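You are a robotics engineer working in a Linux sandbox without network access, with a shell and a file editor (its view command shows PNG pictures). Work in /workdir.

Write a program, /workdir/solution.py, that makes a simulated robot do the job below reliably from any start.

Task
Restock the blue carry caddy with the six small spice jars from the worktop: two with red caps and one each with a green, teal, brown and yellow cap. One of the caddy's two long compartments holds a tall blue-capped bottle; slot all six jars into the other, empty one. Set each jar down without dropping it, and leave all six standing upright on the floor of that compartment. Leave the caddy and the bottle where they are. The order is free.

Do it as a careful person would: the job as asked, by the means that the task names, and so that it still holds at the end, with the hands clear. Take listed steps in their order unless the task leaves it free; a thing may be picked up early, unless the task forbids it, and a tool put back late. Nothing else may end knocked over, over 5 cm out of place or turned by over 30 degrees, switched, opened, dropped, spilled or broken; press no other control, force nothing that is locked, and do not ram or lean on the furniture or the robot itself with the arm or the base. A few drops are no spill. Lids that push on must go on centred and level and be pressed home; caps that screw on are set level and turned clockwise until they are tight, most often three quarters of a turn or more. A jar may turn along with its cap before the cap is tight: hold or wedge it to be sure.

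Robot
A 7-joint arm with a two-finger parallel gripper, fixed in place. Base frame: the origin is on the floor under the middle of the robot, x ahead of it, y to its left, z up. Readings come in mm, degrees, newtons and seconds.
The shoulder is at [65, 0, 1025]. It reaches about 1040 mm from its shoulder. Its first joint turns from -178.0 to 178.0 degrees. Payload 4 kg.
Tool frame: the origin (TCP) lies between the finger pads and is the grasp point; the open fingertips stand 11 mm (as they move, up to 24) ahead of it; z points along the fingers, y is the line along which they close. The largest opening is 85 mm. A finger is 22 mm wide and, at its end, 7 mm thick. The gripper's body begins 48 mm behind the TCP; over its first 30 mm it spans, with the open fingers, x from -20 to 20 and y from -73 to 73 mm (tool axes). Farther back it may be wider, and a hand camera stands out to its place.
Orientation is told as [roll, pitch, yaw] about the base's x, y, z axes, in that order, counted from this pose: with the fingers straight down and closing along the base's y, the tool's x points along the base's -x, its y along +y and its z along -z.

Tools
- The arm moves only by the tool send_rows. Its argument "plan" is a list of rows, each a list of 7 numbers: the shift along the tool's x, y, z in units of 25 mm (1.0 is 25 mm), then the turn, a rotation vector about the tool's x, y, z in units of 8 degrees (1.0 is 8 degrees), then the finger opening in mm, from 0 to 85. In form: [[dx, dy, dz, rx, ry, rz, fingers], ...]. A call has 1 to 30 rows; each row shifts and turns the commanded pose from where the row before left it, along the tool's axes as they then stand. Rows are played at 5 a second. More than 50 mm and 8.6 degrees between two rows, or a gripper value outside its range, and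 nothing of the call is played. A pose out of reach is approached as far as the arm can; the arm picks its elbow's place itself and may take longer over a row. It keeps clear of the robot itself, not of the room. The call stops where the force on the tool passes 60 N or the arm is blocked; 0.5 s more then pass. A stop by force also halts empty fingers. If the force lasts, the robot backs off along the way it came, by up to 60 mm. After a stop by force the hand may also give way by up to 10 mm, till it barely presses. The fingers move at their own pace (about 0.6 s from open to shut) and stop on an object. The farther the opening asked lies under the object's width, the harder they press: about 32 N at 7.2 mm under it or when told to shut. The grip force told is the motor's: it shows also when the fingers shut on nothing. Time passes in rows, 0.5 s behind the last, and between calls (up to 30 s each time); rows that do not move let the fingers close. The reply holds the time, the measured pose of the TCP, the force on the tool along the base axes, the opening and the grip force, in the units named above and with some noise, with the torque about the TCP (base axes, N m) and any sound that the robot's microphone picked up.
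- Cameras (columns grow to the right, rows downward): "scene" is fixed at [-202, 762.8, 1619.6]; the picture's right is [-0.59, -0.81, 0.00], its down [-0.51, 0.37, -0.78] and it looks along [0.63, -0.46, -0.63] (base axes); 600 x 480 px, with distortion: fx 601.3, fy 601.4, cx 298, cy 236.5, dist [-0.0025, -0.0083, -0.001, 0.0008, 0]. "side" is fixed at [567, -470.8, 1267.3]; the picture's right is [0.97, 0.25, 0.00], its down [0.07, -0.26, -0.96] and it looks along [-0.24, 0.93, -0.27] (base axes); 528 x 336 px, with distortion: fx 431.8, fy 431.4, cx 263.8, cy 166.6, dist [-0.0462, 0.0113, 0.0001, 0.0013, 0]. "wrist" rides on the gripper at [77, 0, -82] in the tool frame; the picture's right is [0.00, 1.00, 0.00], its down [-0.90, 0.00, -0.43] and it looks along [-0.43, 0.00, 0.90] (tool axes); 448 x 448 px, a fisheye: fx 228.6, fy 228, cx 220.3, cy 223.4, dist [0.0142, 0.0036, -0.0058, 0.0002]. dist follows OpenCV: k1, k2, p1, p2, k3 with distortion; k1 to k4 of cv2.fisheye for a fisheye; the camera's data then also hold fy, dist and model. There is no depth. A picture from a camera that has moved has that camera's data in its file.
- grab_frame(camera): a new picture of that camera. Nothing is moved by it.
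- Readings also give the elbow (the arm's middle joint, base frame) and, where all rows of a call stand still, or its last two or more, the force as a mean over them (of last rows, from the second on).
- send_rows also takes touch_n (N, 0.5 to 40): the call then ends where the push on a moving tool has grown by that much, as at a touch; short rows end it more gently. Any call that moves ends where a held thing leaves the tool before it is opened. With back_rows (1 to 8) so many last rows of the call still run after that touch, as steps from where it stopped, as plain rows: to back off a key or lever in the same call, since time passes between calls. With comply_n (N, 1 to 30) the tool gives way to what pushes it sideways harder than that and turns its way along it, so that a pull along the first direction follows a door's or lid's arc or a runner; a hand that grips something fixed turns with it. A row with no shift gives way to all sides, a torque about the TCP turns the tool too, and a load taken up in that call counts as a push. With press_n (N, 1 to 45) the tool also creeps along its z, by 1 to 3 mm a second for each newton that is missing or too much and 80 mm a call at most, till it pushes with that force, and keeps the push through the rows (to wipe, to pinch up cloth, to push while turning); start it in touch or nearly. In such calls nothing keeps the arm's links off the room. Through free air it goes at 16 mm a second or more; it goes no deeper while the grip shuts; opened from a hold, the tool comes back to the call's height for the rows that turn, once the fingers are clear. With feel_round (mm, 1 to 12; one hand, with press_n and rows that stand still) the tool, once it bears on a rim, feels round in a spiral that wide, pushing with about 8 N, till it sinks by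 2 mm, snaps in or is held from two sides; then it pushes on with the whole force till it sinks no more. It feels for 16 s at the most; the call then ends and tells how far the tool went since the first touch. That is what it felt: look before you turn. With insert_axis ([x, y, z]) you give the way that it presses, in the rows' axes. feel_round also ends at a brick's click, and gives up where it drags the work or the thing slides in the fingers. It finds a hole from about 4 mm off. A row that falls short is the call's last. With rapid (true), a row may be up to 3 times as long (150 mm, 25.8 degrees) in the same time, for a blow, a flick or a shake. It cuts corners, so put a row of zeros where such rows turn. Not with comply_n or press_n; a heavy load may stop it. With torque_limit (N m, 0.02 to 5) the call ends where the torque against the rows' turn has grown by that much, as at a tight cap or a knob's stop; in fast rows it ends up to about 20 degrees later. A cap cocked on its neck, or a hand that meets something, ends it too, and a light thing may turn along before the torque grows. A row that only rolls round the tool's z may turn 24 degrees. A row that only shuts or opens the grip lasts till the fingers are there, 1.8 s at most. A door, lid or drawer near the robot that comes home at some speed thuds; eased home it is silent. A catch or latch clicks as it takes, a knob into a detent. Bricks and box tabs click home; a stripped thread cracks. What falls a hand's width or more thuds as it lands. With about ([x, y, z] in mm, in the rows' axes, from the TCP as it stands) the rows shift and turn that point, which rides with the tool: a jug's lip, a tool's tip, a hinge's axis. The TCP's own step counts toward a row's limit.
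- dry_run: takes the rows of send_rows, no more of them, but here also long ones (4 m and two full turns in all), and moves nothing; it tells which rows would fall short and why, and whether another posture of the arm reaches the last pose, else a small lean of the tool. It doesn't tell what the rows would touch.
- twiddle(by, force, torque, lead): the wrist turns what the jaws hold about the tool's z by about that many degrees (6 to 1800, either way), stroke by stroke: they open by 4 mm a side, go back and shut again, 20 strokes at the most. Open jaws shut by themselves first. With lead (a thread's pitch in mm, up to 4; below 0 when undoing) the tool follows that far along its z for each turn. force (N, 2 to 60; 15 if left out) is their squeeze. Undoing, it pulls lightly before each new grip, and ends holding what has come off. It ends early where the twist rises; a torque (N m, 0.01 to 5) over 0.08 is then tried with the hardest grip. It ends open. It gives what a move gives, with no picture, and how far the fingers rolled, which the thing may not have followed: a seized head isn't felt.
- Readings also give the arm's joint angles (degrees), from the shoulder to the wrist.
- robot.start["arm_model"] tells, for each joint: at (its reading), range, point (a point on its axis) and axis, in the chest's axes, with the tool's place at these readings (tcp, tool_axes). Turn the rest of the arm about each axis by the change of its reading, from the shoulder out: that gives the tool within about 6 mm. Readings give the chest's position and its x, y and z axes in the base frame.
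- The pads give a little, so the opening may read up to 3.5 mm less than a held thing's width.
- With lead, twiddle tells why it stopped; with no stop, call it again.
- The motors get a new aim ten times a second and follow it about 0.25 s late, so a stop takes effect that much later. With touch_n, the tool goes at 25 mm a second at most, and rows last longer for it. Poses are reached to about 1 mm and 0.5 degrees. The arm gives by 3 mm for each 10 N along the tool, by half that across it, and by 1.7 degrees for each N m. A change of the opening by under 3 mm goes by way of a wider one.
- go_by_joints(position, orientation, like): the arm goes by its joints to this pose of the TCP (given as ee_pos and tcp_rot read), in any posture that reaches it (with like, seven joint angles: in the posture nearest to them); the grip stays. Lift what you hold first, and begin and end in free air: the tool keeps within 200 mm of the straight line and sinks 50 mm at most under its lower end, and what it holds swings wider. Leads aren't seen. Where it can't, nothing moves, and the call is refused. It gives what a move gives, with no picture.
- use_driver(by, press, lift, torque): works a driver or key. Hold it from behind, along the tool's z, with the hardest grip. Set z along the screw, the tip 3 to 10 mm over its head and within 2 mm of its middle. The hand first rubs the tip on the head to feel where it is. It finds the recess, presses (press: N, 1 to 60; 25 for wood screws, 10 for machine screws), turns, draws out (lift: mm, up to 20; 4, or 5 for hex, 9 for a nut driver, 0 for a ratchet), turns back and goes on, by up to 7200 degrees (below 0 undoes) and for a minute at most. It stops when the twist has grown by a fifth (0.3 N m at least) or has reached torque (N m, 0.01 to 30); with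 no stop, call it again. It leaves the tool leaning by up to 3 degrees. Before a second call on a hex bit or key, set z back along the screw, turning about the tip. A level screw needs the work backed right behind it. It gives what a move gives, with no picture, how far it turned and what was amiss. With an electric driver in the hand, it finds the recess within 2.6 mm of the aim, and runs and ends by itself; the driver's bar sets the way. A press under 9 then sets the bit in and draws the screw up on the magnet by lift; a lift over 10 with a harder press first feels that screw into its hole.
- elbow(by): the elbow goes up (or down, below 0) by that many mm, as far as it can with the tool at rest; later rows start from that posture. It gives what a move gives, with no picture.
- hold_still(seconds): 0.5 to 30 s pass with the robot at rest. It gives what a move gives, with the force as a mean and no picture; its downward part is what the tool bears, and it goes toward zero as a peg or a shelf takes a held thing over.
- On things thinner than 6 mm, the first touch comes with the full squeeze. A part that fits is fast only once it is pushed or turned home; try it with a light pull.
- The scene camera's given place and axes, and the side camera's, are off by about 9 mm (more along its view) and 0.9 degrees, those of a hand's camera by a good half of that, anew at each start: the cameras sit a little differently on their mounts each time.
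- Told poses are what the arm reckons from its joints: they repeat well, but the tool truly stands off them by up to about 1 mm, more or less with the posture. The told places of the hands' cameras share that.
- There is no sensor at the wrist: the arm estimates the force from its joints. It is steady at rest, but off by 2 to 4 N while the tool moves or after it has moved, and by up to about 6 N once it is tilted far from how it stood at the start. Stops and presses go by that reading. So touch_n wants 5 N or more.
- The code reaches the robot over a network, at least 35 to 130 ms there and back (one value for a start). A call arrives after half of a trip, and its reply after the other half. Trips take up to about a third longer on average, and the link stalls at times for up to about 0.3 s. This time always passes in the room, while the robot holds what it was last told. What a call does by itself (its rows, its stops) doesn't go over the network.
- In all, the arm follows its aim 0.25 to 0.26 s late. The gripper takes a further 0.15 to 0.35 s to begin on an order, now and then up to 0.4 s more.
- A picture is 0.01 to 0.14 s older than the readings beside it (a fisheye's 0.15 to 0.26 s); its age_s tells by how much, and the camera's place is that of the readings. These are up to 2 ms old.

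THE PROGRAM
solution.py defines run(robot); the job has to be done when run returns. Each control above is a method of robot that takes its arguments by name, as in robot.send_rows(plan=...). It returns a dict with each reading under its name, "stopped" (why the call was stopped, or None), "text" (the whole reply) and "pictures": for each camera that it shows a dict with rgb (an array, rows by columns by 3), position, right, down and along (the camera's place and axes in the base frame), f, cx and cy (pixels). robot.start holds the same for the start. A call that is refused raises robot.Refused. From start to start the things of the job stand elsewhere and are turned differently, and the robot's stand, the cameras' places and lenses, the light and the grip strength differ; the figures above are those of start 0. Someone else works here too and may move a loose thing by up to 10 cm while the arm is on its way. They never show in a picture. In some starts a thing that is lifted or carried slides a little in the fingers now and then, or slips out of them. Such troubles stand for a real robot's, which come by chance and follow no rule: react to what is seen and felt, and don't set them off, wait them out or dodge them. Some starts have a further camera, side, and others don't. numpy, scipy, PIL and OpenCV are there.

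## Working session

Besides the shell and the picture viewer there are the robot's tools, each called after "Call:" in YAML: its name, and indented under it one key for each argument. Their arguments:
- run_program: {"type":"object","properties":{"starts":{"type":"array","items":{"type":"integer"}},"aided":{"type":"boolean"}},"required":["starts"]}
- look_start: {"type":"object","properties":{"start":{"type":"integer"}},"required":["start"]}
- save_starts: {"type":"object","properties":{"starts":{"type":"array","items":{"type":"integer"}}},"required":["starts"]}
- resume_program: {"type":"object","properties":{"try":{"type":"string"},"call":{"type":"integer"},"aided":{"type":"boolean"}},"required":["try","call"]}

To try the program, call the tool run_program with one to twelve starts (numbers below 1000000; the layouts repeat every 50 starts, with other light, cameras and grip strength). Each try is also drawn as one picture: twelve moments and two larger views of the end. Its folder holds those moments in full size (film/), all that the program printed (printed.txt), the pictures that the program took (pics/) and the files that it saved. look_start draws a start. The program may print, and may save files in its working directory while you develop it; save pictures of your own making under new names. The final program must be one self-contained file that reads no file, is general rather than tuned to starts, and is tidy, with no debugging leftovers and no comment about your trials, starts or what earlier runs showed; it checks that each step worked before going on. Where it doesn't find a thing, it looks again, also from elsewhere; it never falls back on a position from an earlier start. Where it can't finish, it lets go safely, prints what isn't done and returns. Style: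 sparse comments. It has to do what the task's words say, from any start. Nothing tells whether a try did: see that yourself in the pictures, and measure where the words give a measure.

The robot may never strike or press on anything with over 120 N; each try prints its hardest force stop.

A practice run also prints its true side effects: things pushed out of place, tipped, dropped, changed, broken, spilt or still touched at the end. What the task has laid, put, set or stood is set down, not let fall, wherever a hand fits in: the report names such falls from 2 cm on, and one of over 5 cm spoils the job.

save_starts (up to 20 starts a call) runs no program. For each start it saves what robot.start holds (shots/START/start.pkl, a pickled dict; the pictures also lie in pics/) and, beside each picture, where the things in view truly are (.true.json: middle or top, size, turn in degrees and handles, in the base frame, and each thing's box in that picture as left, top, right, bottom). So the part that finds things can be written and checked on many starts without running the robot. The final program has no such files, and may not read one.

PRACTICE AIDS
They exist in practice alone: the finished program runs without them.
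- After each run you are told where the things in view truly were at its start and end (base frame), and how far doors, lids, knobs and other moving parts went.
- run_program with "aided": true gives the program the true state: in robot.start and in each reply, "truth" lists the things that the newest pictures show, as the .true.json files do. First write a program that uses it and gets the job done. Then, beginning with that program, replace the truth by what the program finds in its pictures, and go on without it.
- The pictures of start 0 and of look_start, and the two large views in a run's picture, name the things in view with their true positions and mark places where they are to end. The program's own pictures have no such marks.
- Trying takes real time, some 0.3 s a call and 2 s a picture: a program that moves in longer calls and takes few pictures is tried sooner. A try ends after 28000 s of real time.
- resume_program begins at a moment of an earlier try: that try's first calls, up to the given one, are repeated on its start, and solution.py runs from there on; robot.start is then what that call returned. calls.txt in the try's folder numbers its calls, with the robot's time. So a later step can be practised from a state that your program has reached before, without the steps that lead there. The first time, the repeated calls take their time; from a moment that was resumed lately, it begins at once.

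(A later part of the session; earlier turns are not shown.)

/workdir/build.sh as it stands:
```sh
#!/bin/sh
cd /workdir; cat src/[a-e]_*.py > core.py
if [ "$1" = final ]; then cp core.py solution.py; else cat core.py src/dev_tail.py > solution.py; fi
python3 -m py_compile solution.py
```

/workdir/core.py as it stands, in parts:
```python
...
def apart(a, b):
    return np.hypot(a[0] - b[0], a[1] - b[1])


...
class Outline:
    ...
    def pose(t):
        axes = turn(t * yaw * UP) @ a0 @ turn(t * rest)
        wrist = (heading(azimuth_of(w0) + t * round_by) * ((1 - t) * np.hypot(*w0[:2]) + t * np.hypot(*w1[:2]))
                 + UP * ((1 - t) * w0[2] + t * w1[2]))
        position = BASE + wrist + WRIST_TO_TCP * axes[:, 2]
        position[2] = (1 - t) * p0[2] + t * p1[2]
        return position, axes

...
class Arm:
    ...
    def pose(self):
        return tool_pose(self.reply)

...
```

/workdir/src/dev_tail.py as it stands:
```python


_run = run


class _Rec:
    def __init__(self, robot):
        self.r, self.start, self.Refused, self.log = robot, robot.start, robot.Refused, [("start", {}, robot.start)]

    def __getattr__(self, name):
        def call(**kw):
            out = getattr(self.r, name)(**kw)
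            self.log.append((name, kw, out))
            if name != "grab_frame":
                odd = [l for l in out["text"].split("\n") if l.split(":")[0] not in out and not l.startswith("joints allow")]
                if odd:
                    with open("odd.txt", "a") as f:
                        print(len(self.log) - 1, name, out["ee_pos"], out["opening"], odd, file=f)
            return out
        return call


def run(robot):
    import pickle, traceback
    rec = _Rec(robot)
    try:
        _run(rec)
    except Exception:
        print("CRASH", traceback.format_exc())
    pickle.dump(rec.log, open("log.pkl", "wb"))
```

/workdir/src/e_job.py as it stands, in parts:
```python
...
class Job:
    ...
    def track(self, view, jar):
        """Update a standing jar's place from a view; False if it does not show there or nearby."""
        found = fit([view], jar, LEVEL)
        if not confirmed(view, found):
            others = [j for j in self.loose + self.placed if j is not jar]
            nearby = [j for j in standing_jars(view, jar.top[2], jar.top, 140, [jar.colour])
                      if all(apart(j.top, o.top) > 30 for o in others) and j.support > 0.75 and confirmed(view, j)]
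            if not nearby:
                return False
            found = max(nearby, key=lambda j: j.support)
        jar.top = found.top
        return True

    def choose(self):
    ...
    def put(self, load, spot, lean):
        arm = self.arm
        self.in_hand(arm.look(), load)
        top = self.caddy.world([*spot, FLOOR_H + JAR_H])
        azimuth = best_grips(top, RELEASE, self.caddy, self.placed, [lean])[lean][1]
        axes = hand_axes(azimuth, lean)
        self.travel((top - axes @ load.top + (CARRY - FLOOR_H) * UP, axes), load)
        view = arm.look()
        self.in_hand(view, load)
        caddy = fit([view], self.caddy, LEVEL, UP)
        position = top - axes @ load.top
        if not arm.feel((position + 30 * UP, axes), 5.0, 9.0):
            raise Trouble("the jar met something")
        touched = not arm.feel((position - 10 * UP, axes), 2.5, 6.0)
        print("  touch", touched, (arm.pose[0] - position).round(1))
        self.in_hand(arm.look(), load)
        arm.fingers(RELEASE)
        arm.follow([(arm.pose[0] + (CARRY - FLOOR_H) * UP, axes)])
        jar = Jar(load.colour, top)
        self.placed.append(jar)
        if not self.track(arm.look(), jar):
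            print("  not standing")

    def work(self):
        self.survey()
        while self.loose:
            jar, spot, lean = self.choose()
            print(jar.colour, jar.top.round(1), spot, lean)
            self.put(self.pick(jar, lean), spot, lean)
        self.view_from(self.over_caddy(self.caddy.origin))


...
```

Call:
run_program:
  starts: [8,9,10,11,12,14,15,16,17,18,19,20]
  aided: true

```text
start 8: the program ran to its end; ended at 218 s after 124 calls; force stops 0; side effects: none; picture: runs/008_start8/film.png
truly, at the start (base frame, mm): spice jar middle [433.0, 371.0, 960.0], turned -66.0 degrees; spice jar middle [483.0, 489.0, 960.0], turned 115.0 degrees; spice jar middle [309.0, 628.0, 960.0], turned 123.0 degrees; spice jar middle [373.0, 424.0, 960.0], turned -17.0 degrees; spice jar middle [256.0, 544.0, 960.0], turned -150.0 degrees; spice jar middle [220.0, 739.0, 960.0], turned 171.0 degrees; lid middle [433.0, 371.0, 1004.0], turned -66.0 degrees; lid middle [692.0, 228.0, 1141.0], turned -45.0 degrees; lid middle [373.0, 424.0, 1004.0], turned -17.0 degrees; vinegar bottle middle [692.0, 228.0, 1030.0], turned -45.0 degrees; carry caddy middle [650.0, 269.0, 1015.0], turned 45.0 degrees
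truly, at the end (base frame, mm): spice jar middle [510.0, 234.0, 964.0], turned -91.0 degrees; spice jar middle [624.0, 296.0, 964.0], turned 26.0 degrees; spice jar middle [656.0, 352.0, 964.0], turned 55.0 degrees; spice jar middle [560.0, 289.0, 964.0], turned -71.0 degrees; spice jar middle [563.0, 236.0, 964.0], turned 113.0 degrees; spice jar middle [703.0, 389.0, 964.0], turned 86.0 degrees; lid middle [692.0, 228.0, 1141.0], turned -45.0 degrees; lid middle [624.0, 296.0, 1008.0], turned 26.0 degrees; lid middle [563.0, 236.0, 1008.0], turned 113.0 degrees; lid middle [560.0, 289.0, 1008.0], turned -71.0 degrees; vinegar bottle middle [692.0, 228.0, 1030.0], turned -45.0 degrees; lid middle [656.0, 352.0, 1008.0], turned 55.0 degrees; lid middle [510.0, 234.0, 1008.0], turned -91.0 degrees; carry caddy middle [650.0, 269.0, 1015.0], turned 45.0 degrees; lid middle [703.0, 389.0, 1008.0], turned 86.0 degrees; grind nut of the pepper mill middle [571.0, 500.0, 941.0], turned to 135.0 degrees (shut 0.0, open 270.0)
truly, parts that move: grind nut of the pepper mill turns from 0 (shut) to 270 (open) degrees: 135 at the start, 135 to 135 on the way, 135 at the end; head of the pepper mill turns from 0 (shut) to 360 (open) degrees: -0 at the start, -0 to -0 on the way, -0 at the end; base unit drawer slides from 0 (shut) to 475 (open) mm: 0 at the start, 0 to 0 on the way, 0 at the end
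found 6 jars and the caddy at [651. 269. 909.]
red [ 219.3  738.1 1011.5] (121, 48) 40
  touch True [-0.6  0.3  0.1]
teal [ 309.2  627.6 1011.5] (60, 54) 30
  touch True [0.4 0.1 0.2]
green [ 482.7  488.9 1011.5] (-1, 38) 35
  touch True [0.4 0.3 0.1]
yellow [ 257.8  543.7 1011.5] (-88, 38) 35
  touch True [0.3 0.6 0.2]
brown [ 373.   424.3 1011.5] (-51, 77) 20
  touch True [-0.3  0.5 -0.1]
red [ 433.   370.9 1011.5] (-126, 76) 5
  touch True [1.1 0.1 0. ]

start 9: the program ran to its end; ended at 220 s after 124 calls; force stops 0; side effects: none; picture: runs/008_start9/film.png
truly, at the start (base frame, mm): spice jar middle [278.0, 379.0, 960.0], turned -121.0 degrees; spice jar middle [461.0, 349.0, 960.0], turned 171.0 degrees; spice jar middle [312.0, 530.0, 960.0], turned -23.0 degrees; spice jar middle [382.0, 215.0, 960.0], turned -117.0 degrees; spice jar middle [187.0, 453.0, 960.0], turned -123.0 degrees; spice jar middle [267.0, 470.0, 960.0], turned -67.0 degrees; lid middle [278.0, 379.0, 1004.0], turned -121.0 degrees; lid middle [382.0, 215.0, 1004.0], turned -117.0 degrees; lid middle [267.0, 470.0, 1004.0], turned -67.0 degrees; lid middle [187.0, 453.0, 1004.0], turned -123.0 degrees; lid middle [461.0, 349.0, 1004.0], turned 171.0 degrees; lid middle [312.0, 530.0, 1004.0], turned -23.0 degrees; grind nut of the pepper mill middle [571.0, 430.0, 941.0], turned to 135.0 degrees (shut 0.0, open 270.0); carry caddy middle [650.0, 198.0, 1015.0], turned 45.0 degrees; head of the pepper mill middle [594.0, 453.0, 941.0], turned to -0.0 degrees (shut 0.0, open 360.0); lid middle [692.0, 157.0, 1141.0], turned -45.0 degrees
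truly, at the end (base frame, mm): spice jar middle [559.0, 218.0, 964.0], turned -90.0 degrees; spice jar middle [656.0, 280.0, 964.0], turned 140.0 degrees; spice jar middle [705.0, 317.0, 964.0], turned -84.0 degrees; spice jar middle [510.0, 163.0, 964.0], turned -19.0 degrees; spice jar middle [562.0, 163.0, 964.0], turned -179.0 degrees; spice jar middle [623.0, 224.0, 964.0], turned -112.0 degrees; lid middle [692.0, 157.0, 1141.0], turned -45.0 degrees; lid middle [623.0, 224.0, 1008.0], turned -112.0 degrees; lid middle [562.0, 163.0, 1008.0], turned -179.0 degrees; lid middle [559.0, 218.0, 1008.0], turned -90.0 degrees; vinegar bottle middle [692.0, 157.0, 1030.0], turned -45.0 degrees; lid middle [656.0, 280.0, 1008.0], turned 140.0 degrees; lid middle [510.0, 163.0, 1008.0], turned -19.0 degrees; carry caddy middle [650.0, 198.0, 1015.0], turned 45.0 degrees; lid middle [705.0, 317.0, 1008.0], turned -84.0 degrees; grind nut of the pepper mill middle [571.0, 430.0, 941.0], turned to 135.0 degrees (shut 0.0, open 270.0)
truly, parts that move: grind nut of the pepper mill turns from 0 (shut) to 270 (open) degrees: 135 at the start, 135 to 135 on the way, 135 at the end; head of the pepper mill turns from 0 (shut) to 360 (open) degrees: -0 at the start, -0 to -0 on the way, -0 at the end
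found 6 jars and the caddy at [651. 197. 909.]
teal [ 312.2  529.2 1011.5] (121, 48) 30
  touch True [ 0.6 -0.1 -0.1]
green [ 461.   348.9 1011.5] (60, 54) 25
  touch True [ 0.7  0.7 -0. ]
red [ 268.   469.3 1011.5] (-1, 38) 35
  touch True [-1.2 -0.2  0.1]
yellow [ 187.7  452.8 1011.5] (-88, 38) 35
  touch True [-0.7 -0.  -0.1]
red [ 278.1  379.1 1011.5] (-51, 77) 0
  touch True [-0.4  1.2 -0. ]
brown [ 381.7  214.2 1011.5] (-126, 76) 5
  touch True [ 1.5  0.  -0.2]

start 10: the program ran to its end; ended at 230 s after 124 calls; force stops 0; side effects: none; picture: runs/008_start10/film.png
truly, at the start (base frame, mm): spice jar middle [404.0, 186.0, 960.0], turned 89.0 degrees; caddy top [609.0, 169.0, 914.0], turned 45.0 degrees; spice jar middle [452.0, 362.0, 960.0], turned -139.0 degrees; spice jar middle [213.0, 385.0, 960.0], turned -3.0 degrees; spice jar middle [498.0, 284.0, 960.0], turned 75.0 degrees; spice jar middle [299.0, 544.0, 960.0], turned -73.0 degrees; spice jar middle [208.0, 549.0, 960.0], turned -30.0 degrees; lid middle [404.0, 186.0, 1004.0], turned 89.0 degrees; lid middle [692.0, 86.0, 1141.0], turned -45.0 degrees; lid middle [498.0, 284.0, 1004.0], turned 75.0 degrees; carry caddy middle [650.0, 128.0, 1015.0], turned 45.0 degrees; vinegar bottle middle [692.0, 86.0, 1030.0], turned -45.0 degrees; lid middle [452.0, 362.0, 1004.0], turned -139.0 degrees; lid middle [213.0, 385.0, 1004.0], turned -3.0 degrees
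truly, at the end (base frame, mm): spice jar middle [508.0, 92.0, 964.0], turned -168.0 degrees; spice jar middle [623.0, 153.0, 964.0], turned 179.0 degrees; spice jar middle [557.0, 146.0, 964.0], turned 20.0 degrees; spice jar middle [562.0, 92.0, 964.0], turned 45.0 degrees; spice jar middle [703.0, 248.0, 964.0], turned -171.0 degrees; spice jar middle [654.0, 210.0, 964.0], turned -108.0 degrees; lid middle [692.0, 86.0, 1141.0], turned -45.0 degrees; lid middle [623.0, 153.0, 1008.0], turned 179.0 degrees; lid middle [562.0, 92.0, 1008.0], turned 45.0 degrees; lid middle [557.0, 146.0, 1008.0], turned 20.0 degrees; vinegar bottle middle [692.0, 86.0, 1030.0], turned -45.0 degrees; lid middle [654.0, 210.0, 1008.0], turned -108.0 degrees; lid middle [508.0, 92.0, 1008.0], turned -168.0 degrees; carry caddy middle [651.0, 128.0, 1015.0], turned 45.0 degrees; lid middle [703.0, 248.0, 1008.0], turned -171.0 degrees; grind nut of the pepper mill middle [571.0, 359.0, 941.0], turned to 135.0 degrees (shut 0.0, open 270.0)
truly, parts that move: grind nut of the pepper mill turns from 0 (shut) to 270 (open) degrees: 135 at the start, 135 to 135 on the way, 135 at the end; head of the pepper mill turns from 0 (shut) to 360 (open) degrees: -0 at the start, -0 to -0 on the way, -0 at the end; base unit drawer slides from 0 (shut) to 475 (open) mm: 0 at the start, 0 to 0 on the way, 0 at the end
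found 6 jars and the caddy at [649. 126. 910.]
yellow [ 298.9  541.  1013. ] (121, 48) 25
  touch True [0.2 0.7 0.7]
red [ 208.4  546.  1013. ] (60, 54) 25
  touch True [-0.3  1.2  0.3]
green [ 451.8  360.1 1013. ] (-1, 38) 35
  touch True [-0.8 -0.7  0.4]
brown [ 496.4  283.2 1013. ] (-88, 38) 35
  touch True [-0.7 -0.1  0.1]
teal [ 213.   383.5 1013. ] (-51, 77) 0
  touch True [-0.6 -0.2  0.1]
red [ 403.6  184.6 1013. ] (-126, 76) 5
  touch True [ 0.3  0.4 -0.3]

start 11: the program ran to its end; ended at 226 s after 124 calls; force stops 0; side effects: none; picture: runs/008_start11/film.png
truly, at the start (base frame, mm): spice jar middle [218.0, 307.0, 960.0], turned -132.0 degrees; spice jar middle [408.0, 427.0, 960.0], turned -3.0 degrees; spice jar middle [244.0, 513.0, 960.0], turned 160.0 degrees; spice jar middle [293.0, 565.0, 960.0], turned 25.0 degrees; spice jar middle [264.0, 356.0, 960.0], turned 162.0 degrees; spice jar middle [168.0, 608.0, 960.0], turned -159.0 degrees; lid middle [218.0, 307.0, 1004.0], turned -132.0 degrees; lid middle [264.0, 356.0, 1004.0], turned 162.0 degrees; lid middle [168.0, 608.0, 1004.0], turned -159.0 degrees; lid middle [244.0, 513.0, 1004.0], turned 160.0 degrees; lid middle [293.0, 565.0, 1004.0], turned 25.0 degrees
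truly, at the end (base frame, mm): spice jar middle [439.0, 166.0, 964.0], turned 61.0 degrees; spice jar middle [554.0, 225.0, 964.0], turned -59.0 degrees; spice jar middle [491.0, 163.0, 964.0], turned 88.0 degrees; spice jar middle [586.0, 281.0, 964.0], turned -30.0 degrees; spice jar middle [489.0, 219.0, 964.0], turned -165.0 degrees; spice jar middle [633.0, 319.0, 964.0], turned 105.0 degrees; lid middle [621.0, 157.0, 1141.0], turned -45.0 degrees; lid middle [554.0, 225.0, 1008.0], turned -59.0 degrees; lid middle [491.0, 163.0, 1008.0], turned 88.0 degrees; lid middle [489.0, 219.0, 1008.0], turned -165.0 degrees; vinegar bottle middle [621.0, 157.0, 1030.0], turned -45.0 degrees; lid middle [586.0, 281.0, 1008.0], turned -30.0 degrees; lid middle [439.0, 166.0, 1008.0], turned 61.0 degrees; carry caddy middle [580.0, 198.0, 1015.0], turned 45.0 degrees; lid middle [633.0, 319.0, 1008.0], turned 105.0 degrees; grind nut of the pepper mill middle [500.0, 429.0, 941.0], turned to 135.0 degrees (shut 0.0, open 270.0)
truly, parts that move: grind nut of the pepper mill turns from 0 (shut) to 270 (open) degrees: 135 at the start, 135 to 135 on the way, 135 at the end; head of the pepper mill turns from 0 (shut) to 360 (open) degrees: -0 at the start, -0 to -0 on the way, -0 at the end; base unit drawer slides from 0 (shut) to 475 (open) mm: 0 at the start, 0 to 0 on the way, 0 at the end; second top base unit drawer slides from 0 (shut) to 475 (open) mm: 0 at the start, 0 to 0 on the way, 0 at the end
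found 6 jars and the caddy at [581. 199. 908.]
red [ 168.1  607.3 1011. ] (121, 48) 25
  touch True [-0.4 -0.  -0.2]
brown [ 292.   565.6 1011. ] (60, 54) 25
  touch True [-0.2 -0.4 -0.1]
green [ 408.1  426.8 1011. ] (-1, 38) 35
  touch True [0.2 0.  0.1]
teal [ 244.7  512.7 1011. ] (-88, 38) 35
  touch True [-0.2  0.1  0.1]
yellow [ 264.1  356.4 1011. ] (-51, 77) 0
  touch True [-0.1  0.1 -0.1]
red [ 217.5  305.9 1011. ] (-126, 76) 5
  touch True [-0.2  0.6  0.1]

start 12: the program ran to its end; ended at 224 s after 124 calls; force stops 0; side effects: none; picture: runs/008_start12/film.png
truly, at the start (base frame, mm): spice jar middle [446.0, 374.0, 960.0], turned 107.0 degrees; spice jar middle [256.0, 373.0, 960.0], turned -80.0 degrees; spice jar middle [385.0, 221.0, 960.0], turned -123.0 degrees; spice jar middle [349.0, 465.0, 960.0], turned -41.0 degrees; spice jar middle [145.0, 565.0, 960.0], turned 0.0 degrees; spice jar middle [424.0, 495.0, 960.0], turned 141.0 degrees; lid middle [256.0, 373.0, 1004.0], turned -80.0 degrees; lid middle [145.0, 565.0, 1004.0], turned 0.0 degrees; lid middle [349.0, 465.0, 1004.0], turned -41.0 degrees; lid middle [385.0, 221.0, 1004.0], turned -123.0 degrees; lid middle [446.0, 374.0, 1004.0], turned 107.0 degrees; lid middle [424.0, 495.0, 1004.0], turned 141.0 degrees
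truly, at the end (base frame, mm): spice jar middle [562.0, 164.0, 964.0], turned 58.0 degrees; spice jar middle [560.0, 217.0, 964.0], turned -51.0 degrees; spice jar middle [508.0, 164.0, 964.0], turned -40.0 degrees; spice jar middle [625.0, 227.0, 964.0], turned -107.0 degrees; spice jar middle [657.0, 281.0, 964.0], turned -86.0 degrees; spice jar middle [702.0, 319.0, 964.0], turned 106.0 degrees; lid middle [692.0, 157.0, 1141.0], turned -45.0 degrees; lid middle [625.0, 227.0, 1008.0], turned -107.0 degrees; lid middle [562.0, 164.0, 1008.0], turned 58.0 degrees; lid middle [560.0, 217.0, 1008.0], turned -51.0 degrees; vinegar bottle middle [692.0, 157.0, 1030.0], turned -45.0 degrees; lid middle [657.0, 281.0, 1008.0], turned -86.0 degrees; lid middle [508.0, 164.0, 1008.0], turned -40.0 degrees; carry caddy middle [650.0, 198.0, 1015.0], turned 45.0 degrees; lid middle [702.0, 319.0, 1008.0], turned 106.0 degrees; grind nut of the pepper mill middle [571.0, 430.0, 941.0], turned to 135.0 degrees (shut 0.0, open 270.0)
truly, parts that move: grind nut of the pepper mill turns from 0 (shut) to 270 (open) degrees: 135 at the start, 135 to 135 on the way, 135 at the end; head of the pepper mill turns from 0 (shut) to 360 (open) degrees: -0 at the start, -0 to -0 on the way, -0 at the end; base unit drawer slides from 0 (shut) to 475 (open) mm: 0 at the start, 0 to 0 on the way, 0 at the end
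found 6 jars and the caddy at [652. 198. 908.]
red [ 424.1  494.5 1011.4] (121, 48) 30
  touch True [-0.9 -0.2  0. ]
yellow [ 145.6  564.4 1011.4] (60, 54) 25
  touch True [ 0.6 -0.4 -0.1]
brown [ 351.3  465.1 1011.4] (-1, 38) 35
  touch True [0.8 0.1 0.2]
red [ 446.8  374.5 1011.4] (-88, 38) 35
  touch True [ 0.2 -0.3 -0. ]
green [ 257.6  373.1 1011.4] (-51, 77) 0
  touch True [ 0.2 -0.2  0.2]
teal [ 386.   220.8 1011.4] (-126, 76) 5
  touch True [-0.6 -0.1 -0.2]

start 14: the program ran to its end; ended at 227 s after 124 calls; force stops 0; side effects: none; picture: runs/008_start14/film.png
truly, at the start (base frame, mm): spice jar middle [467.0, 332.0, 960.0], turned -123.0 degrees; spice jar middle [454.0, 523.0, 960.0], turned -107.0 degrees; spice jar middle [263.0, 607.0, 960.0], turned 13.0 degrees; spice jar middle [395.0, 421.0, 960.0], turned -122.0 degrees; spice jar middle [494.0, 453.0, 960.0], turned 10.0 degrees; spice jar middle [326.0, 555.0, 960.0], turned 2.0 degrees; lid middle [467.0, 332.0, 1004.0], turned -124.0 degrees; lid middle [395.0, 421.0, 1004.0], turned -122.0 degrees; lid middle [494.0, 453.0, 1004.0], turned 9.0 degrees; lid middle [326.0, 555.0, 1004.0], turned 2.0 degrees; lid middle [454.0, 523.0, 1004.0], turned -107.0 degrees; lid middle [263.0, 607.0, 1004.0], turned 13.0 degrees; carry caddy middle [686.0, 233.0, 1015.0], turned 45.0 degrees; grind nut of the pepper mill middle [606.0, 465.0, 941.0], turned to 135.0 degrees (shut 0.0, open 270.0); lid middle [727.0, 192.0, 1141.0], turned -45.0 degrees
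truly, at the end (base frame, mm): spice jar middle [543.0, 198.0, 964.0], turned -148.0 degrees; spice jar middle [737.0, 353.0, 964.0], turned -140.0 degrees; spice jar middle [690.0, 316.0, 964.0], turned -114.0 degrees; spice jar middle [598.0, 252.0, 964.0], turned 137.0 degrees; spice jar middle [659.0, 259.0, 964.0], turned -73.0 degrees; spice jar middle [596.0, 198.0, 964.0], turned -103.0 degrees; lid middle [727.0, 192.0, 1141.0], turned -45.0 degrees; lid middle [596.0, 198.0, 1008.0], turned -103.0 degrees; lid middle [598.0, 252.0, 1008.0], turned 137.0 degrees; lid middle [659.0, 259.0, 1008.0], turned -73.0 degrees; lid middle [543.0, 198.0, 1008.0], turned -148.0 degrees; vinegar bottle middle [727.0, 192.0, 1030.0], turned -45.0 degrees; lid middle [690.0, 316.0, 1008.0], turned -114.0 degrees; carry caddy middle [686.0, 233.0, 1015.0], turned 45.0 degrees; lid middle [737.0, 353.0, 1008.0], turned -140.0 degrees; grind nut of the pepper mill middle [606.0, 465.0, 941.0], turned to 135.0 degrees (shut 0.0, open 270.0)
truly, parts that move: grind nut of the pepper mill turns from 0 (shut) to 270 (open) degrees: 135 at the start, 135 to 135 on the way, 135 at the end; head of the pepper mill turns from 0 (shut) to 360 (open) degrees: -0 at the start, -0 to -0 on the way, -0 at the end; base unit drawer slides from 0 (shut) to 475 (open) mm: 0 at the start, 0 to 0 on the way, 0 at the end
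found 6 jars and the caddy at [686. 234. 907.]
green [ 453.5  523.1 1010.2] (121, 48) 40
  touch True [-0.  -0.  -0.4]
teal [ 263.   606.6 1010.2] (60, 54) 30
  touch True [0.4 0.8 0.8]
yellow [ 493.3  452.7 1010.2] (-1, 38) 35
  touch True [ 0.1 -0.6  0.8]
red [ 325.5  556.2 1010.2] (-88, 38) 35
  touch True [-0.4 -0.6  0.9]
brown [ 396.3  420.7 1010.2] (-51, 77) 20
  touch True [ 1.5 -0.4  0.5]
red [ 466.6  332.6 1010.2] (-126, 76) 5
  touch True [0.4 0.2 0.1]

start 15: the program ran to its end; ended at 225 s after 124 calls; force stops 0; side effects: none; picture: runs/008_start15/film.png
truly, at the start (base frame, mm): spice jar middle [451.0, 249.0, 960.0], turned 137.0 degrees; spice jar middle [465.0, 437.0, 960.0], turned -136.0 degrees; spice jar middle [235.0, 436.0, 960.0], turned -113.0 degrees; spice jar middle [532.0, 396.0, 960.0], turned -65.0 degrees; spice jar middle [386.0, 300.0, 960.0], turned 34.0 degrees; spice jar middle [132.0, 622.0, 960.0], turned 129.0 degrees; lid middle [235.0, 436.0, 1004.0], turned -113.0 degrees; lid middle [132.0, 622.0, 1004.0], turned 129.0 degrees; lid middle [386.0, 300.0, 1004.0], turned 33.0 degrees; lid middle [451.0, 249.0, 1004.0], turned 137.0 degrees; lid middle [465.0, 437.0, 1004.0], turned -137.0 degrees
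truly, at the end (base frame, mm): spice jar middle [560.0, 217.0, 964.0], turned -82.0 degrees; spice jar middle [623.0, 224.0, 964.0], turned 138.0 degrees; spice jar middle [563.0, 164.0, 964.0], turned -163.0 degrees; spice jar middle [656.0, 279.0, 964.0], turned -50.0 degrees; spice jar middle [507.0, 164.0, 964.0], turned 3.0 degrees; spice jar middle [702.0, 318.0, 964.0], turned 42.0 degrees; lid middle [692.0, 157.0, 1141.0], turned -45.0 degrees; lid middle [623.0, 224.0, 1008.0], turned 138.0 degrees; lid middle [563.0, 164.0, 1008.0], turned -163.0 degrees; lid middle [560.0, 217.0, 1008.0], turned -82.0 degrees; vinegar bottle middle [692.0, 157.0, 1030.0], turned -45.0 degrees; lid middle [656.0, 279.0, 1008.0], turned -50.0 degrees; lid middle [507.0, 164.0, 1008.0], turned 3.0 degrees; carry caddy middle [651.0, 198.0, 1015.0], turned 45.0 degrees; lid middle [702.0, 318.0, 1008.0], turned 42.0 degrees; grind nut of the pepper mill middle [571.0, 429.0, 941.0], turned to 135.0 degrees (shut 0.0, open 270.0)
truly, parts that move: grind nut of the pepper mill turns from 0 (shut) to 270 (open) degrees: 135 at the start, 135 to 135 on the way, 135 at the end; head of the pepper mill turns from 0 (shut) to 360 (open) degrees: -0 at the start, -0 to -0 on the way, -0 at the end; base unit drawer slides from 0 (shut) to 475 (open) mm: 0 at the start, 0 to 0 on the way, 0 at the end; top base unit drawer slides from 0 (shut) to 475 (open) mm: 0 at the start, 0 to 0 on the way, 0 at the end
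found 6 jars and the caddy at [650. 197. 908.]
red [ 132.7  620.2 1010.9] (121, 48) 30
  touch True [-0.2 -0.   0.3]
brown [ 531.3  394.9 1010.9] (60, 54) 25
  touch True [ 0.2 -0.3 -0.5]
green [ 465.1  436.2 1010.9] (-1, 38) 35
  touch True [ 0.2 -0.1  0.7]
teal [ 235.6  435.9 1010.9] (-88, 38) 35
  touch True [0.7 0.7 0.1]
red [ 450.7  248.4 1010.9] (-51, 77) 0
  touch True [ 0.5  0.2 -0.5]
yellow [ 385.3  299.3 1010.9] (-126, 76) 5
  touch True [-0.5  0.3 -0. ]

start 16: the program ran to its end; ended at 227 s after 124 calls; force stops 0; side effects: none; picture: runs/008_start16/film.png
truly, at the start (base frame, mm): spice jar middle [412.0, 250.0, 960.0], turned -89.0 degrees; spice jar middle [389.0, 474.0, 960.0], turned -150.0 degrees; spice jar middle [251.0, 392.0, 960.0], turned 155.0 degrees; spice jar middle [305.0, 503.0, 960.0], turned 119.0 degrees; spice jar middle [102.0, 522.0, 960.0], turned 32.0 degrees; spice jar middle [284.0, 316.0, 960.0], turned 127.0 degrees; lid middle [102.0, 522.0, 1004.0], turned 32.0 degrees; lid middle [251.0, 392.0, 1004.0], turned 155.0 degrees; lid middle [284.0, 316.0, 1004.0], turned 127.0 degrees; lid middle [305.0, 503.0, 1004.0], turned 119.0 degrees; lid middle [389.0, 474.0, 1004.0], turned -150.0 degrees; lid middle [412.0, 250.0, 1004.0], turned -89.0 degrees
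truly, at the end (base frame, mm): spice jar middle [559.0, 216.0, 964.0], turned 4.0 degrees; spice jar middle [703.0, 319.0, 964.0], turned 128.0 degrees; spice jar middle [563.0, 162.0, 964.0], turned 117.0 degrees; spice jar middle [655.0, 279.0, 964.0], turned 50.0 degrees; spice jar middle [625.0, 225.0, 964.0], turned -47.0 degrees; spice jar middle [509.0, 165.0, 964.0], turned -148.0 degrees; lid middle [692.0, 157.0, 1141.0], turned -45.0 degrees; lid middle [625.0, 225.0, 1008.0], turned -47.0 degrees; lid middle [563.0, 162.0, 1008.0], turned 117.0 degrees; lid middle [559.0, 216.0, 1008.0], turned 4.0 degrees; vinegar bottle middle [692.0, 157.0, 1030.0], turned -45.0 degrees; lid middle [655.0, 279.0, 1008.0], turned 50.0 degrees; lid middle [509.0, 165.0, 1008.0], turned -148.0 degrees; carry caddy middle [651.0, 198.0, 1015.0], turned 45.0 degrees; lid middle [703.0, 319.0, 1008.0], turned 128.0 degrees; grind nut of the pepper mill middle [571.0, 429.0, 941.0], turned to 135.0 degrees (shut 0.0, open 270.0)
truly, parts that move: grind nut of the pepper mill turns from 0 (shut) to 270 (open) degrees: 135 at the start, 135 to 135 on the way, 135 at the end; head of the pepper mill turns from 0 (shut) to 360 (open) degrees: -0 at the start, -0 to -0 on the way, -0 at the end; base unit drawer slides from 0 (shut) to 475 (open) mm: 0 at the start, 0 to 0 on the way, 0 at the end; second top base unit drawer slides from 0 (shut) to 475 (open) mm: 0 at the start, 0 to 0 on the way, 0 at the end
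found 6 jars and the caddy at [650. 198. 908.]
green [ 387.7  472.8 1011.4] (121, 48) 30
  touch True [-0.3 -0.1  0.2]
brown [ 304.9  501.7 1011.4] (60, 54) 25
  touch True [-0.1 -0.1 -0.2]
yellow [ 101.2  520.3 1011.4] (-1, 38) 35
  touch True [ 0.9  0.5 -0. ]
teal [ 251.6  391.1 1011.4] (-88, 38) 35
  touch True [ 0.8 -0.1 -0.5]
red [ 411.6  249.1 1011.4] (-51, 77) 0
  touch True [-0.2 -0.7 -0.2]
red [ 282.8  316.  1011.4] (-126, 76) 5
  touch True [ 0.7  0.8 -0. ]

start 17: the program ran to its end; ended at 224 s after 124 calls; force stops 0; side effects: none; picture: runs/008_start17/film.png
truly, at the start (base frame, mm): spice jar middle [467.0, 287.0, 960.0], turned 31.0 degrees; spice jar middle [533.0, 372.0, 960.0], turned -87.0 degrees; spice jar middle [337.0, 575.0, 960.0], turned 76.0 degrees; spice jar middle [348.0, 308.0, 960.0], turned -122.0 degrees; spice jar middle [305.0, 450.0, 960.0], turned 136.0 degrees; spice jar middle [463.0, 466.0, 960.0], turned -176.0 degrees; lid middle [305.0, 450.0, 1004.0], turned 136.0 degrees; lid middle [348.0, 308.0, 1004.0], turned -122.0 degrees; lid middle [337.0, 575.0, 1004.0], turned 76.0 degrees; lid middle [463.0, 466.0, 1004.0], turned -176.0 degrees; lid middle [467.0, 287.0, 1004.0], turned 31.0 degrees
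truly, at the end (base frame, mm): spice jar middle [597.0, 181.0, 964.0], turned -31.0 degrees; spice jar middle [661.0, 189.0, 964.0], turned -161.0 degrees; spice jar middle [740.0, 284.0, 964.0], turned 4.0 degrees; spice jar middle [544.0, 130.0, 964.0], turned -117.0 degrees; spice jar middle [598.0, 128.0, 964.0], turned 72.0 degrees; spice jar middle [691.0, 244.0, 964.0], turned 134.0 degrees; lid middle [727.0, 122.0, 1141.0], turned -45.0 degrees; lid middle [661.0, 189.0, 1008.0], turned -161.0 degrees; lid middle [598.0, 128.0, 1008.0], turned 72.0 degrees; lid middle [597.0, 181.0, 1008.0], turned -31.0 degrees; vinegar bottle middle [727.0, 122.0, 1030.0], turned -45.0 degrees; lid middle [691.0, 244.0, 1008.0], turned 134.0 degrees; lid middle [544.0, 130.0, 1008.0], turned -117.0 degrees; carry caddy middle [686.0, 163.0, 1015.0], turned 45.0 degrees; lid middle [740.0, 284.0, 1008.0], turned 4.0 degrees; grind nut of the pepper mill middle [606.0, 394.0, 941.0], turned to 135.0 degrees (shut 0.0, open 270.0)
truly, parts that move: grind nut of the pepper mill turns from 0 (shut) to 270 (open) degrees: 135 at the start, 135 to 135 on the way, 135 at the end; head of the pepper mill turns from 0 (shut) to 360 (open) degrees: -0 at the start, -0 to -0 on the way, -0 at the end
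found 6 jars and the caddy at [688. 163. 908.]
teal [ 337.5  575.1 1011. ] (121, 48) 35
  touch True [ 0.4  0.1 -0.1]
red [ 463.2  466.5 1011. ] (60, 54) 25
  touch True [-0.3  0.7 -0.1]
green [ 534.   372.6 1011. ] (-1, 38) 35
  touch True [ 0.1 -0.3 -0.1]
yellow [ 306.1  450.2 1011. ] (-88, 38) 35
  touch True [0.1 0.4 0.1]
red [ 468.3  287.9 1011. ] (-51, 77) 20
  touch True [ 0.  -0.5 -0.1]
brown [ 349.8  307.9 1011. ] (-126, 76) 5
  touch True [-0.4  0.4 -0.1]

start 18: the program ran to its end; ended at 224 s after 124 calls; force stops 0; side effects: none; picture: runs/008_start18/film.png
truly, at the start (base frame, mm): spice jar middle [514.0, 312.0, 960.0], turned 47.0 degrees; spice jar middle [409.0, 226.0, 960.0], turned 143.0 degrees; spice jar middle [432.0, 302.0, 960.0], turned -64.0 degrees; spice jar middle [340.0, 258.0, 960.0], turned 131.0 degrees; spice jar middle [314.0, 578.0, 960.0], turned -26.0 degrees; spice jar middle [165.0, 549.0, 960.0], turned 17.0 degrees; lid middle [340.0, 258.0, 1004.0], turned 131.0 degrees; lid middle [432.0, 302.0, 1004.0], turned -64.0 degrees; lid middle [409.0, 226.0, 1004.0], turned 143.0 degrees; lid middle [514.0, 312.0, 1004.0], turned 46.0 degrees; lid middle [314.0, 578.0, 1004.0], turned -26.0 degrees; lid middle [165.0, 549.0, 1004.0], turned 17.0 degrees; grind nut of the pepper mill middle [571.0, 429.0, 941.0], turned to 135.0 degrees (shut 0.0, open 270.0); head of the pepper mill middle [594.0, 453.0, 941.0], turned to -0.0 degrees (shut 0.0, open 360.0); carry caddy middle [651.0, 198.0, 1015.0], turned 45.0 degrees; base unit drawer middle [380.0, 521.0, 780.0], slid to 0.0 (shut 0.0, open 475.0)
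truly, at the end (base frame, mm): spice jar middle [624.0, 224.0, 964.0], turned 26.0 degrees; spice jar middle [560.0, 218.0, 964.0], turned -106.0 degrees; spice jar middle [563.0, 163.0, 964.0], turned -85.0 degrees; spice jar middle [512.0, 187.0, 964.0], turned -137.0 degrees; spice jar middle [704.0, 317.0, 964.0], turned -104.0 degrees; spice jar middle [656.0, 278.0, 964.0], turned -67.0 degrees; lid middle [692.0, 157.0, 1141.0], turned -45.0 degrees; lid middle [624.0, 224.0, 1008.0], turned 26.0 degrees; lid middle [563.0, 163.0, 1008.0], turned -85.0 degrees; lid middle [560.0, 218.0, 1008.0], turned -106.0 degrees; vinegar bottle middle [692.0, 157.0, 1030.0], turned -45.0 degrees; lid middle [656.0, 278.0, 1008.0], turned -67.0 degrees; lid middle [512.0, 187.0, 1008.0], turned -137.0 degrees; carry caddy middle [651.0, 198.0, 1015.0], turned 45.0 degrees; lid middle [704.0, 317.0, 1008.0], turned -104.0 degrees; grind nut of the pepper mill middle [571.0, 429.0, 941.0], turned to 135.0 degrees (shut 0.0, open 270.0)
truly, parts that move: grind nut of the pepper mill turns from 0 (shut) to 270 (open) degrees: 135 at the start, 135 to 135 on the way, 135 at the end; head of the pepper mill turns from 0 (shut) to 360 (open) degrees: -0 at the start, -0 to -0 on the way, -0 at the end; base unit drawer slides from 0 (shut) to 475 (open) mm: 0 at the start, 0 to 0 on the way, 0 at the end
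found 6 jars and the caddy at [651. 198. 911.]
yellow [ 314.1  577.9 1014. ] (121, 48) 35
  touch True [-0.1 -0.4  0. ]
red [ 165.8  548.7 1014. ] (60, 54) 25
  touch True [ 0.5 -0.2  0.4]
red [ 514.2  311.1 1014. ] (-1, 38) 35
  touch True [-0.2  0.4 -0. ]
teal [ 431.8  302.  1014. ] (-88, 38) 35
  touch True [ 1.   0.6 -0. ]
green [ 409.8  225.8 1014. ] (-51, 77) 0
  touch True [ 0.4 -0.3  0.1]
brown [ 341.7  257.7 1014. ] (-126, 76) 5
  touch True [ 0.8 -0.4  0.3]

start 19: the program ran to its end; ended at 224 s after 124 calls; force stops 0; side effects: none; picture: runs/008_start19/film.png
truly, at the start (base frame, mm): spice jar middle [290.0, 330.0, 960.0], turned -169.0 degrees; spice jar middle [488.0, 414.0, 960.0], turned -94.0 degrees; spice jar middle [207.0, 511.0, 960.0], turned 161.0 degrees; spice jar middle [347.0, 470.0, 960.0], turned 161.0 degrees; spice jar middle [212.0, 625.0, 960.0], turned -65.0 degrees; spice jar middle [381.0, 400.0, 960.0], turned -114.0 degrees; lid middle [290.0, 330.0, 1004.0], turned -169.0 degrees; lid middle [381.0, 400.0, 1004.0], turned -114.0 degrees; lid middle [488.0, 414.0, 1004.0], turned -94.0 degrees; lid middle [347.0, 470.0, 1004.0], turned 161.0 degrees; lid middle [207.0, 511.0, 1004.0], turned 161.0 degrees; grind nut of the pepper mill middle [571.0, 430.0, 941.0], turned to 135.0 degrees (shut 0.0, open 270.0); head of the pepper mill middle [594.0, 453.0, 941.0], turned to -0.0 degrees (shut 0.0, open 360.0); carry caddy middle [650.0, 198.0, 1015.0], turned 45.0 degrees; lid middle [692.0, 157.0, 1141.0], turned -45.0 degrees; vinegar bottle middle [692.0, 157.0, 1030.0], turned -45.0 degrees
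truly, at the end (base frame, mm): spice jar middle [510.0, 163.0, 964.0], turned 66.0 degrees; spice jar middle [656.0, 281.0, 964.0], turned -143.0 degrees; spice jar middle [562.0, 164.0, 964.0], turned 82.0 degrees; spice jar middle [624.0, 226.0, 964.0], turned 4.0 degrees; spice jar middle [702.0, 318.0, 964.0], turned -145.0 degrees; spice jar middle [559.0, 216.0, 964.0], turned -75.0 degrees; lid middle [692.0, 157.0, 1141.0], turned -45.0 degrees; lid middle [624.0, 226.0, 1008.0], turned 4.0 degrees; lid middle [562.0, 164.0, 1008.0], turned 82.0 degrees; lid middle [559.0, 216.0, 1008.0], turned -75.0 degrees; vinegar bottle middle [692.0, 157.0, 1030.0], turned -45.0 degrees; lid middle [656.0, 281.0, 1008.0], turned -143.0 degrees; lid middle [510.0, 163.0, 1008.0], turned 66.0 degrees; carry caddy middle [650.0, 198.0, 1015.0], turned 45.0 degrees; lid middle [702.0, 318.0, 1008.0], turned -145.0 degrees; grind nut of the pepper mill middle [571.0, 430.0, 941.0], turned to 135.0 degrees (shut 0.0, open 270.0)
truly, parts that move: grind nut of the pepper mill turns from 0 (shut) to 270 (open) degrees: 135 at the start, 135 to 135 on the way, 135 at the end; head of the pepper mill turns from 0 (shut) to 360 (open) degrees: -0 at the start, -0 to -0 on the way, -0 at the end; base unit drawer slides from 0 (shut) to 475 (open) mm: 0 at the start, 0 to 0 on the way, 0 at the end; second top base unit drawer slides from 0 (shut) to 475 (open) mm: 0 at the start, 0 to 0 on the way, 0 at the end
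found 6 jars and the caddy at [651. 197. 907.]
yellow [ 213.4  623.7 1010.2] (121, 48) 30
  touch True [ 0.5  0.4 -0.1]
green [ 489.4  412.8 1010.2] (60, 54) 25
  touch True [0.1 0.3 0.2]
brown [ 347.9  469.2 1010.2] (-1, 38) 35
  touch True [0.1 0.6 0.7]
teal [ 208.1  511.  1010.2] (-88, 38) 35
  touch True [-0.5  0.6  0.1]
red [ 382.6  399.  1010.2] (-51, 77) 0
  touch True [-0.6 -0.6 -0.3]
red [ 290.8  328.6 1010.2] (-126, 76) 5
  touch True [ 0.6  0.3 -0.6]

start 20: the program ran to its end; ended at 223 s after 124 calls; force stops 0; side effects: none; picture: runs/008_start20/film.png
truly, at the start (base frame, mm): spice jar middle [460.0, 418.0, 960.0], turned 106.0 degrees; spice jar middle [486.0, 329.0, 960.0], turned -8.0 degrees; spice jar middle [563.0, 354.0, 960.0], turned -137.0 degrees; spice jar middle [346.0, 369.0, 960.0], turned -21.0 degrees; spice jar middle [271.0, 645.0, 960.0], turned -70.0 degrees; spice jar middle [217.0, 448.0, 960.0], turned 154.0 degrees; lid middle [692.0, 157.0, 1141.0], turned -45.0 degrees; carry caddy middle [650.0, 198.0, 1015.0], turned 45.0 degrees; vinegar bottle middle [692.0, 157.0, 1030.0], turned -45.0 degrees; lid middle [486.0, 329.0, 1004.0], turned -8.0 degrees; lid middle [563.0, 354.0, 1004.0], turned -137.0 degrees; lid middle [346.0, 369.0, 1004.0], turned -21.0 degrees; lid middle [460.0, 418.0, 1004.0], turned 106.0 degrees; grind nut of the pepper mill middle [571.0, 430.0, 941.0], turned to 135.0 degrees (shut 0.0, open 270.0); head of the pepper mill middle [594.0, 453.0, 941.0], turned to -0.0 degrees (shut 0.0, open 360.0)
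truly, at the end (base frame, mm): spice jar middle [626.0, 226.0, 964.0], turned 59.0 degrees; spice jar middle [564.0, 164.0, 964.0], turned -50.0 degrees; spice jar middle [656.0, 280.0, 964.0], turned -117.0 degrees; spice jar middle [509.0, 165.0, 964.0], turned -61.0 degrees; spice jar middle [705.0, 319.0, 964.0], turned -145.0 degrees; spice jar middle [560.0, 218.0, 964.0], turned 175.0 degrees; lid middle [692.0, 157.0, 1141.0], turned -45.0 degrees; lid middle [626.0, 226.0, 1008.0], turned 59.0 degrees; lid middle [564.0, 164.0, 1008.0], turned -50.0 degrees; lid middle [560.0, 218.0, 1008.0], turned 175.0 degrees; vinegar bottle middle [692.0, 157.0, 1030.0], turned -45.0 degrees; lid middle [656.0, 280.0, 1008.0], turned -117.0 degrees; lid middle [509.0, 165.0, 1008.0], turned -61.0 degrees; carry caddy middle [650.0, 198.0, 1015.0], turned 45.0 degrees; lid middle [705.0, 319.0, 1008.0], turned -145.0 degrees; grind nut of the pepper mill middle [571.0, 430.0, 941.0], turned to 135.0 degrees (shut 0.0, open 270.0)
truly, parts that move: grind nut of the pepper mill turns from 0 (shut) to 270 (open) degrees: 135 at the start, 135 to 135 on the way, 135 at the end; head of the pepper mill turns from 0 (shut) to 360 (open) degrees: -0 at the start, -0 to -0 on the way, -0 at the end; base unit drawer slides from 0 (shut) to 475 (open) mm: 0 at the start, 0 to 0 on the way, 0 at the end
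found 6 jars and the caddy at [652. 198. 909.]
yellow [ 271.5  644.6 1011.6] (121, 48) 30
  touch True [ 0.6  0.4 -0.2]
teal [ 563.7  353.2 1011.6] (60, 54) 25
  touch True [ 0.4  0.4 -0.3]
red [ 460.4  416.8 1011.6] (-1, 38) 35
  touch True [ 0.8  0.4 -0.1]
green [ 486.   328.9 1011.6] (-88, 38) 35
  touch True [ 1.1  0.5 -0.1]
red [ 217.6  447.3 1011.6] (-51, 77) 0
  touch True [ 0.  -0.1 -0. ]
brown [ 345.3  368.1 1011.6] (-126, 76) 5
  touch True [ 0.2  0.5 -0. ]
```

```bash
cd /workdir && python3 - <<'E'
s=open('src/e_job.py').read()
s=s.replace('''        print("  touch", touched, (arm.pose[0] - position).round(1))
''','''        if not touched or abs(arm.pose[0][2] - position[2]) > 1.5:
            print("  touch", touched, (arm.pose[0] - position).round(1))
''')
s=s.replace('''            print(jar.colour, jar.top.round(1), spot, lean)
''','')
s=s.replace('''        jar.top = found.top
        return True
''','''        if apart(jar.top, found.top) > 6:
            print("  moved", jar.colour, jar.top.round(), found.top.round())
        jar.top = found.top
        return True
''')
open('src/e_job.py','w').write(s)
E
./build.sh; cat runs/008_start8/odd.txt | head -8; ls runs/008_start8
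```

```text
calls.txt
film
film.png
log.pkl
pics
printed.txt
solution.pycat: runs/008_start8/odd.txt: No such file or directory
```

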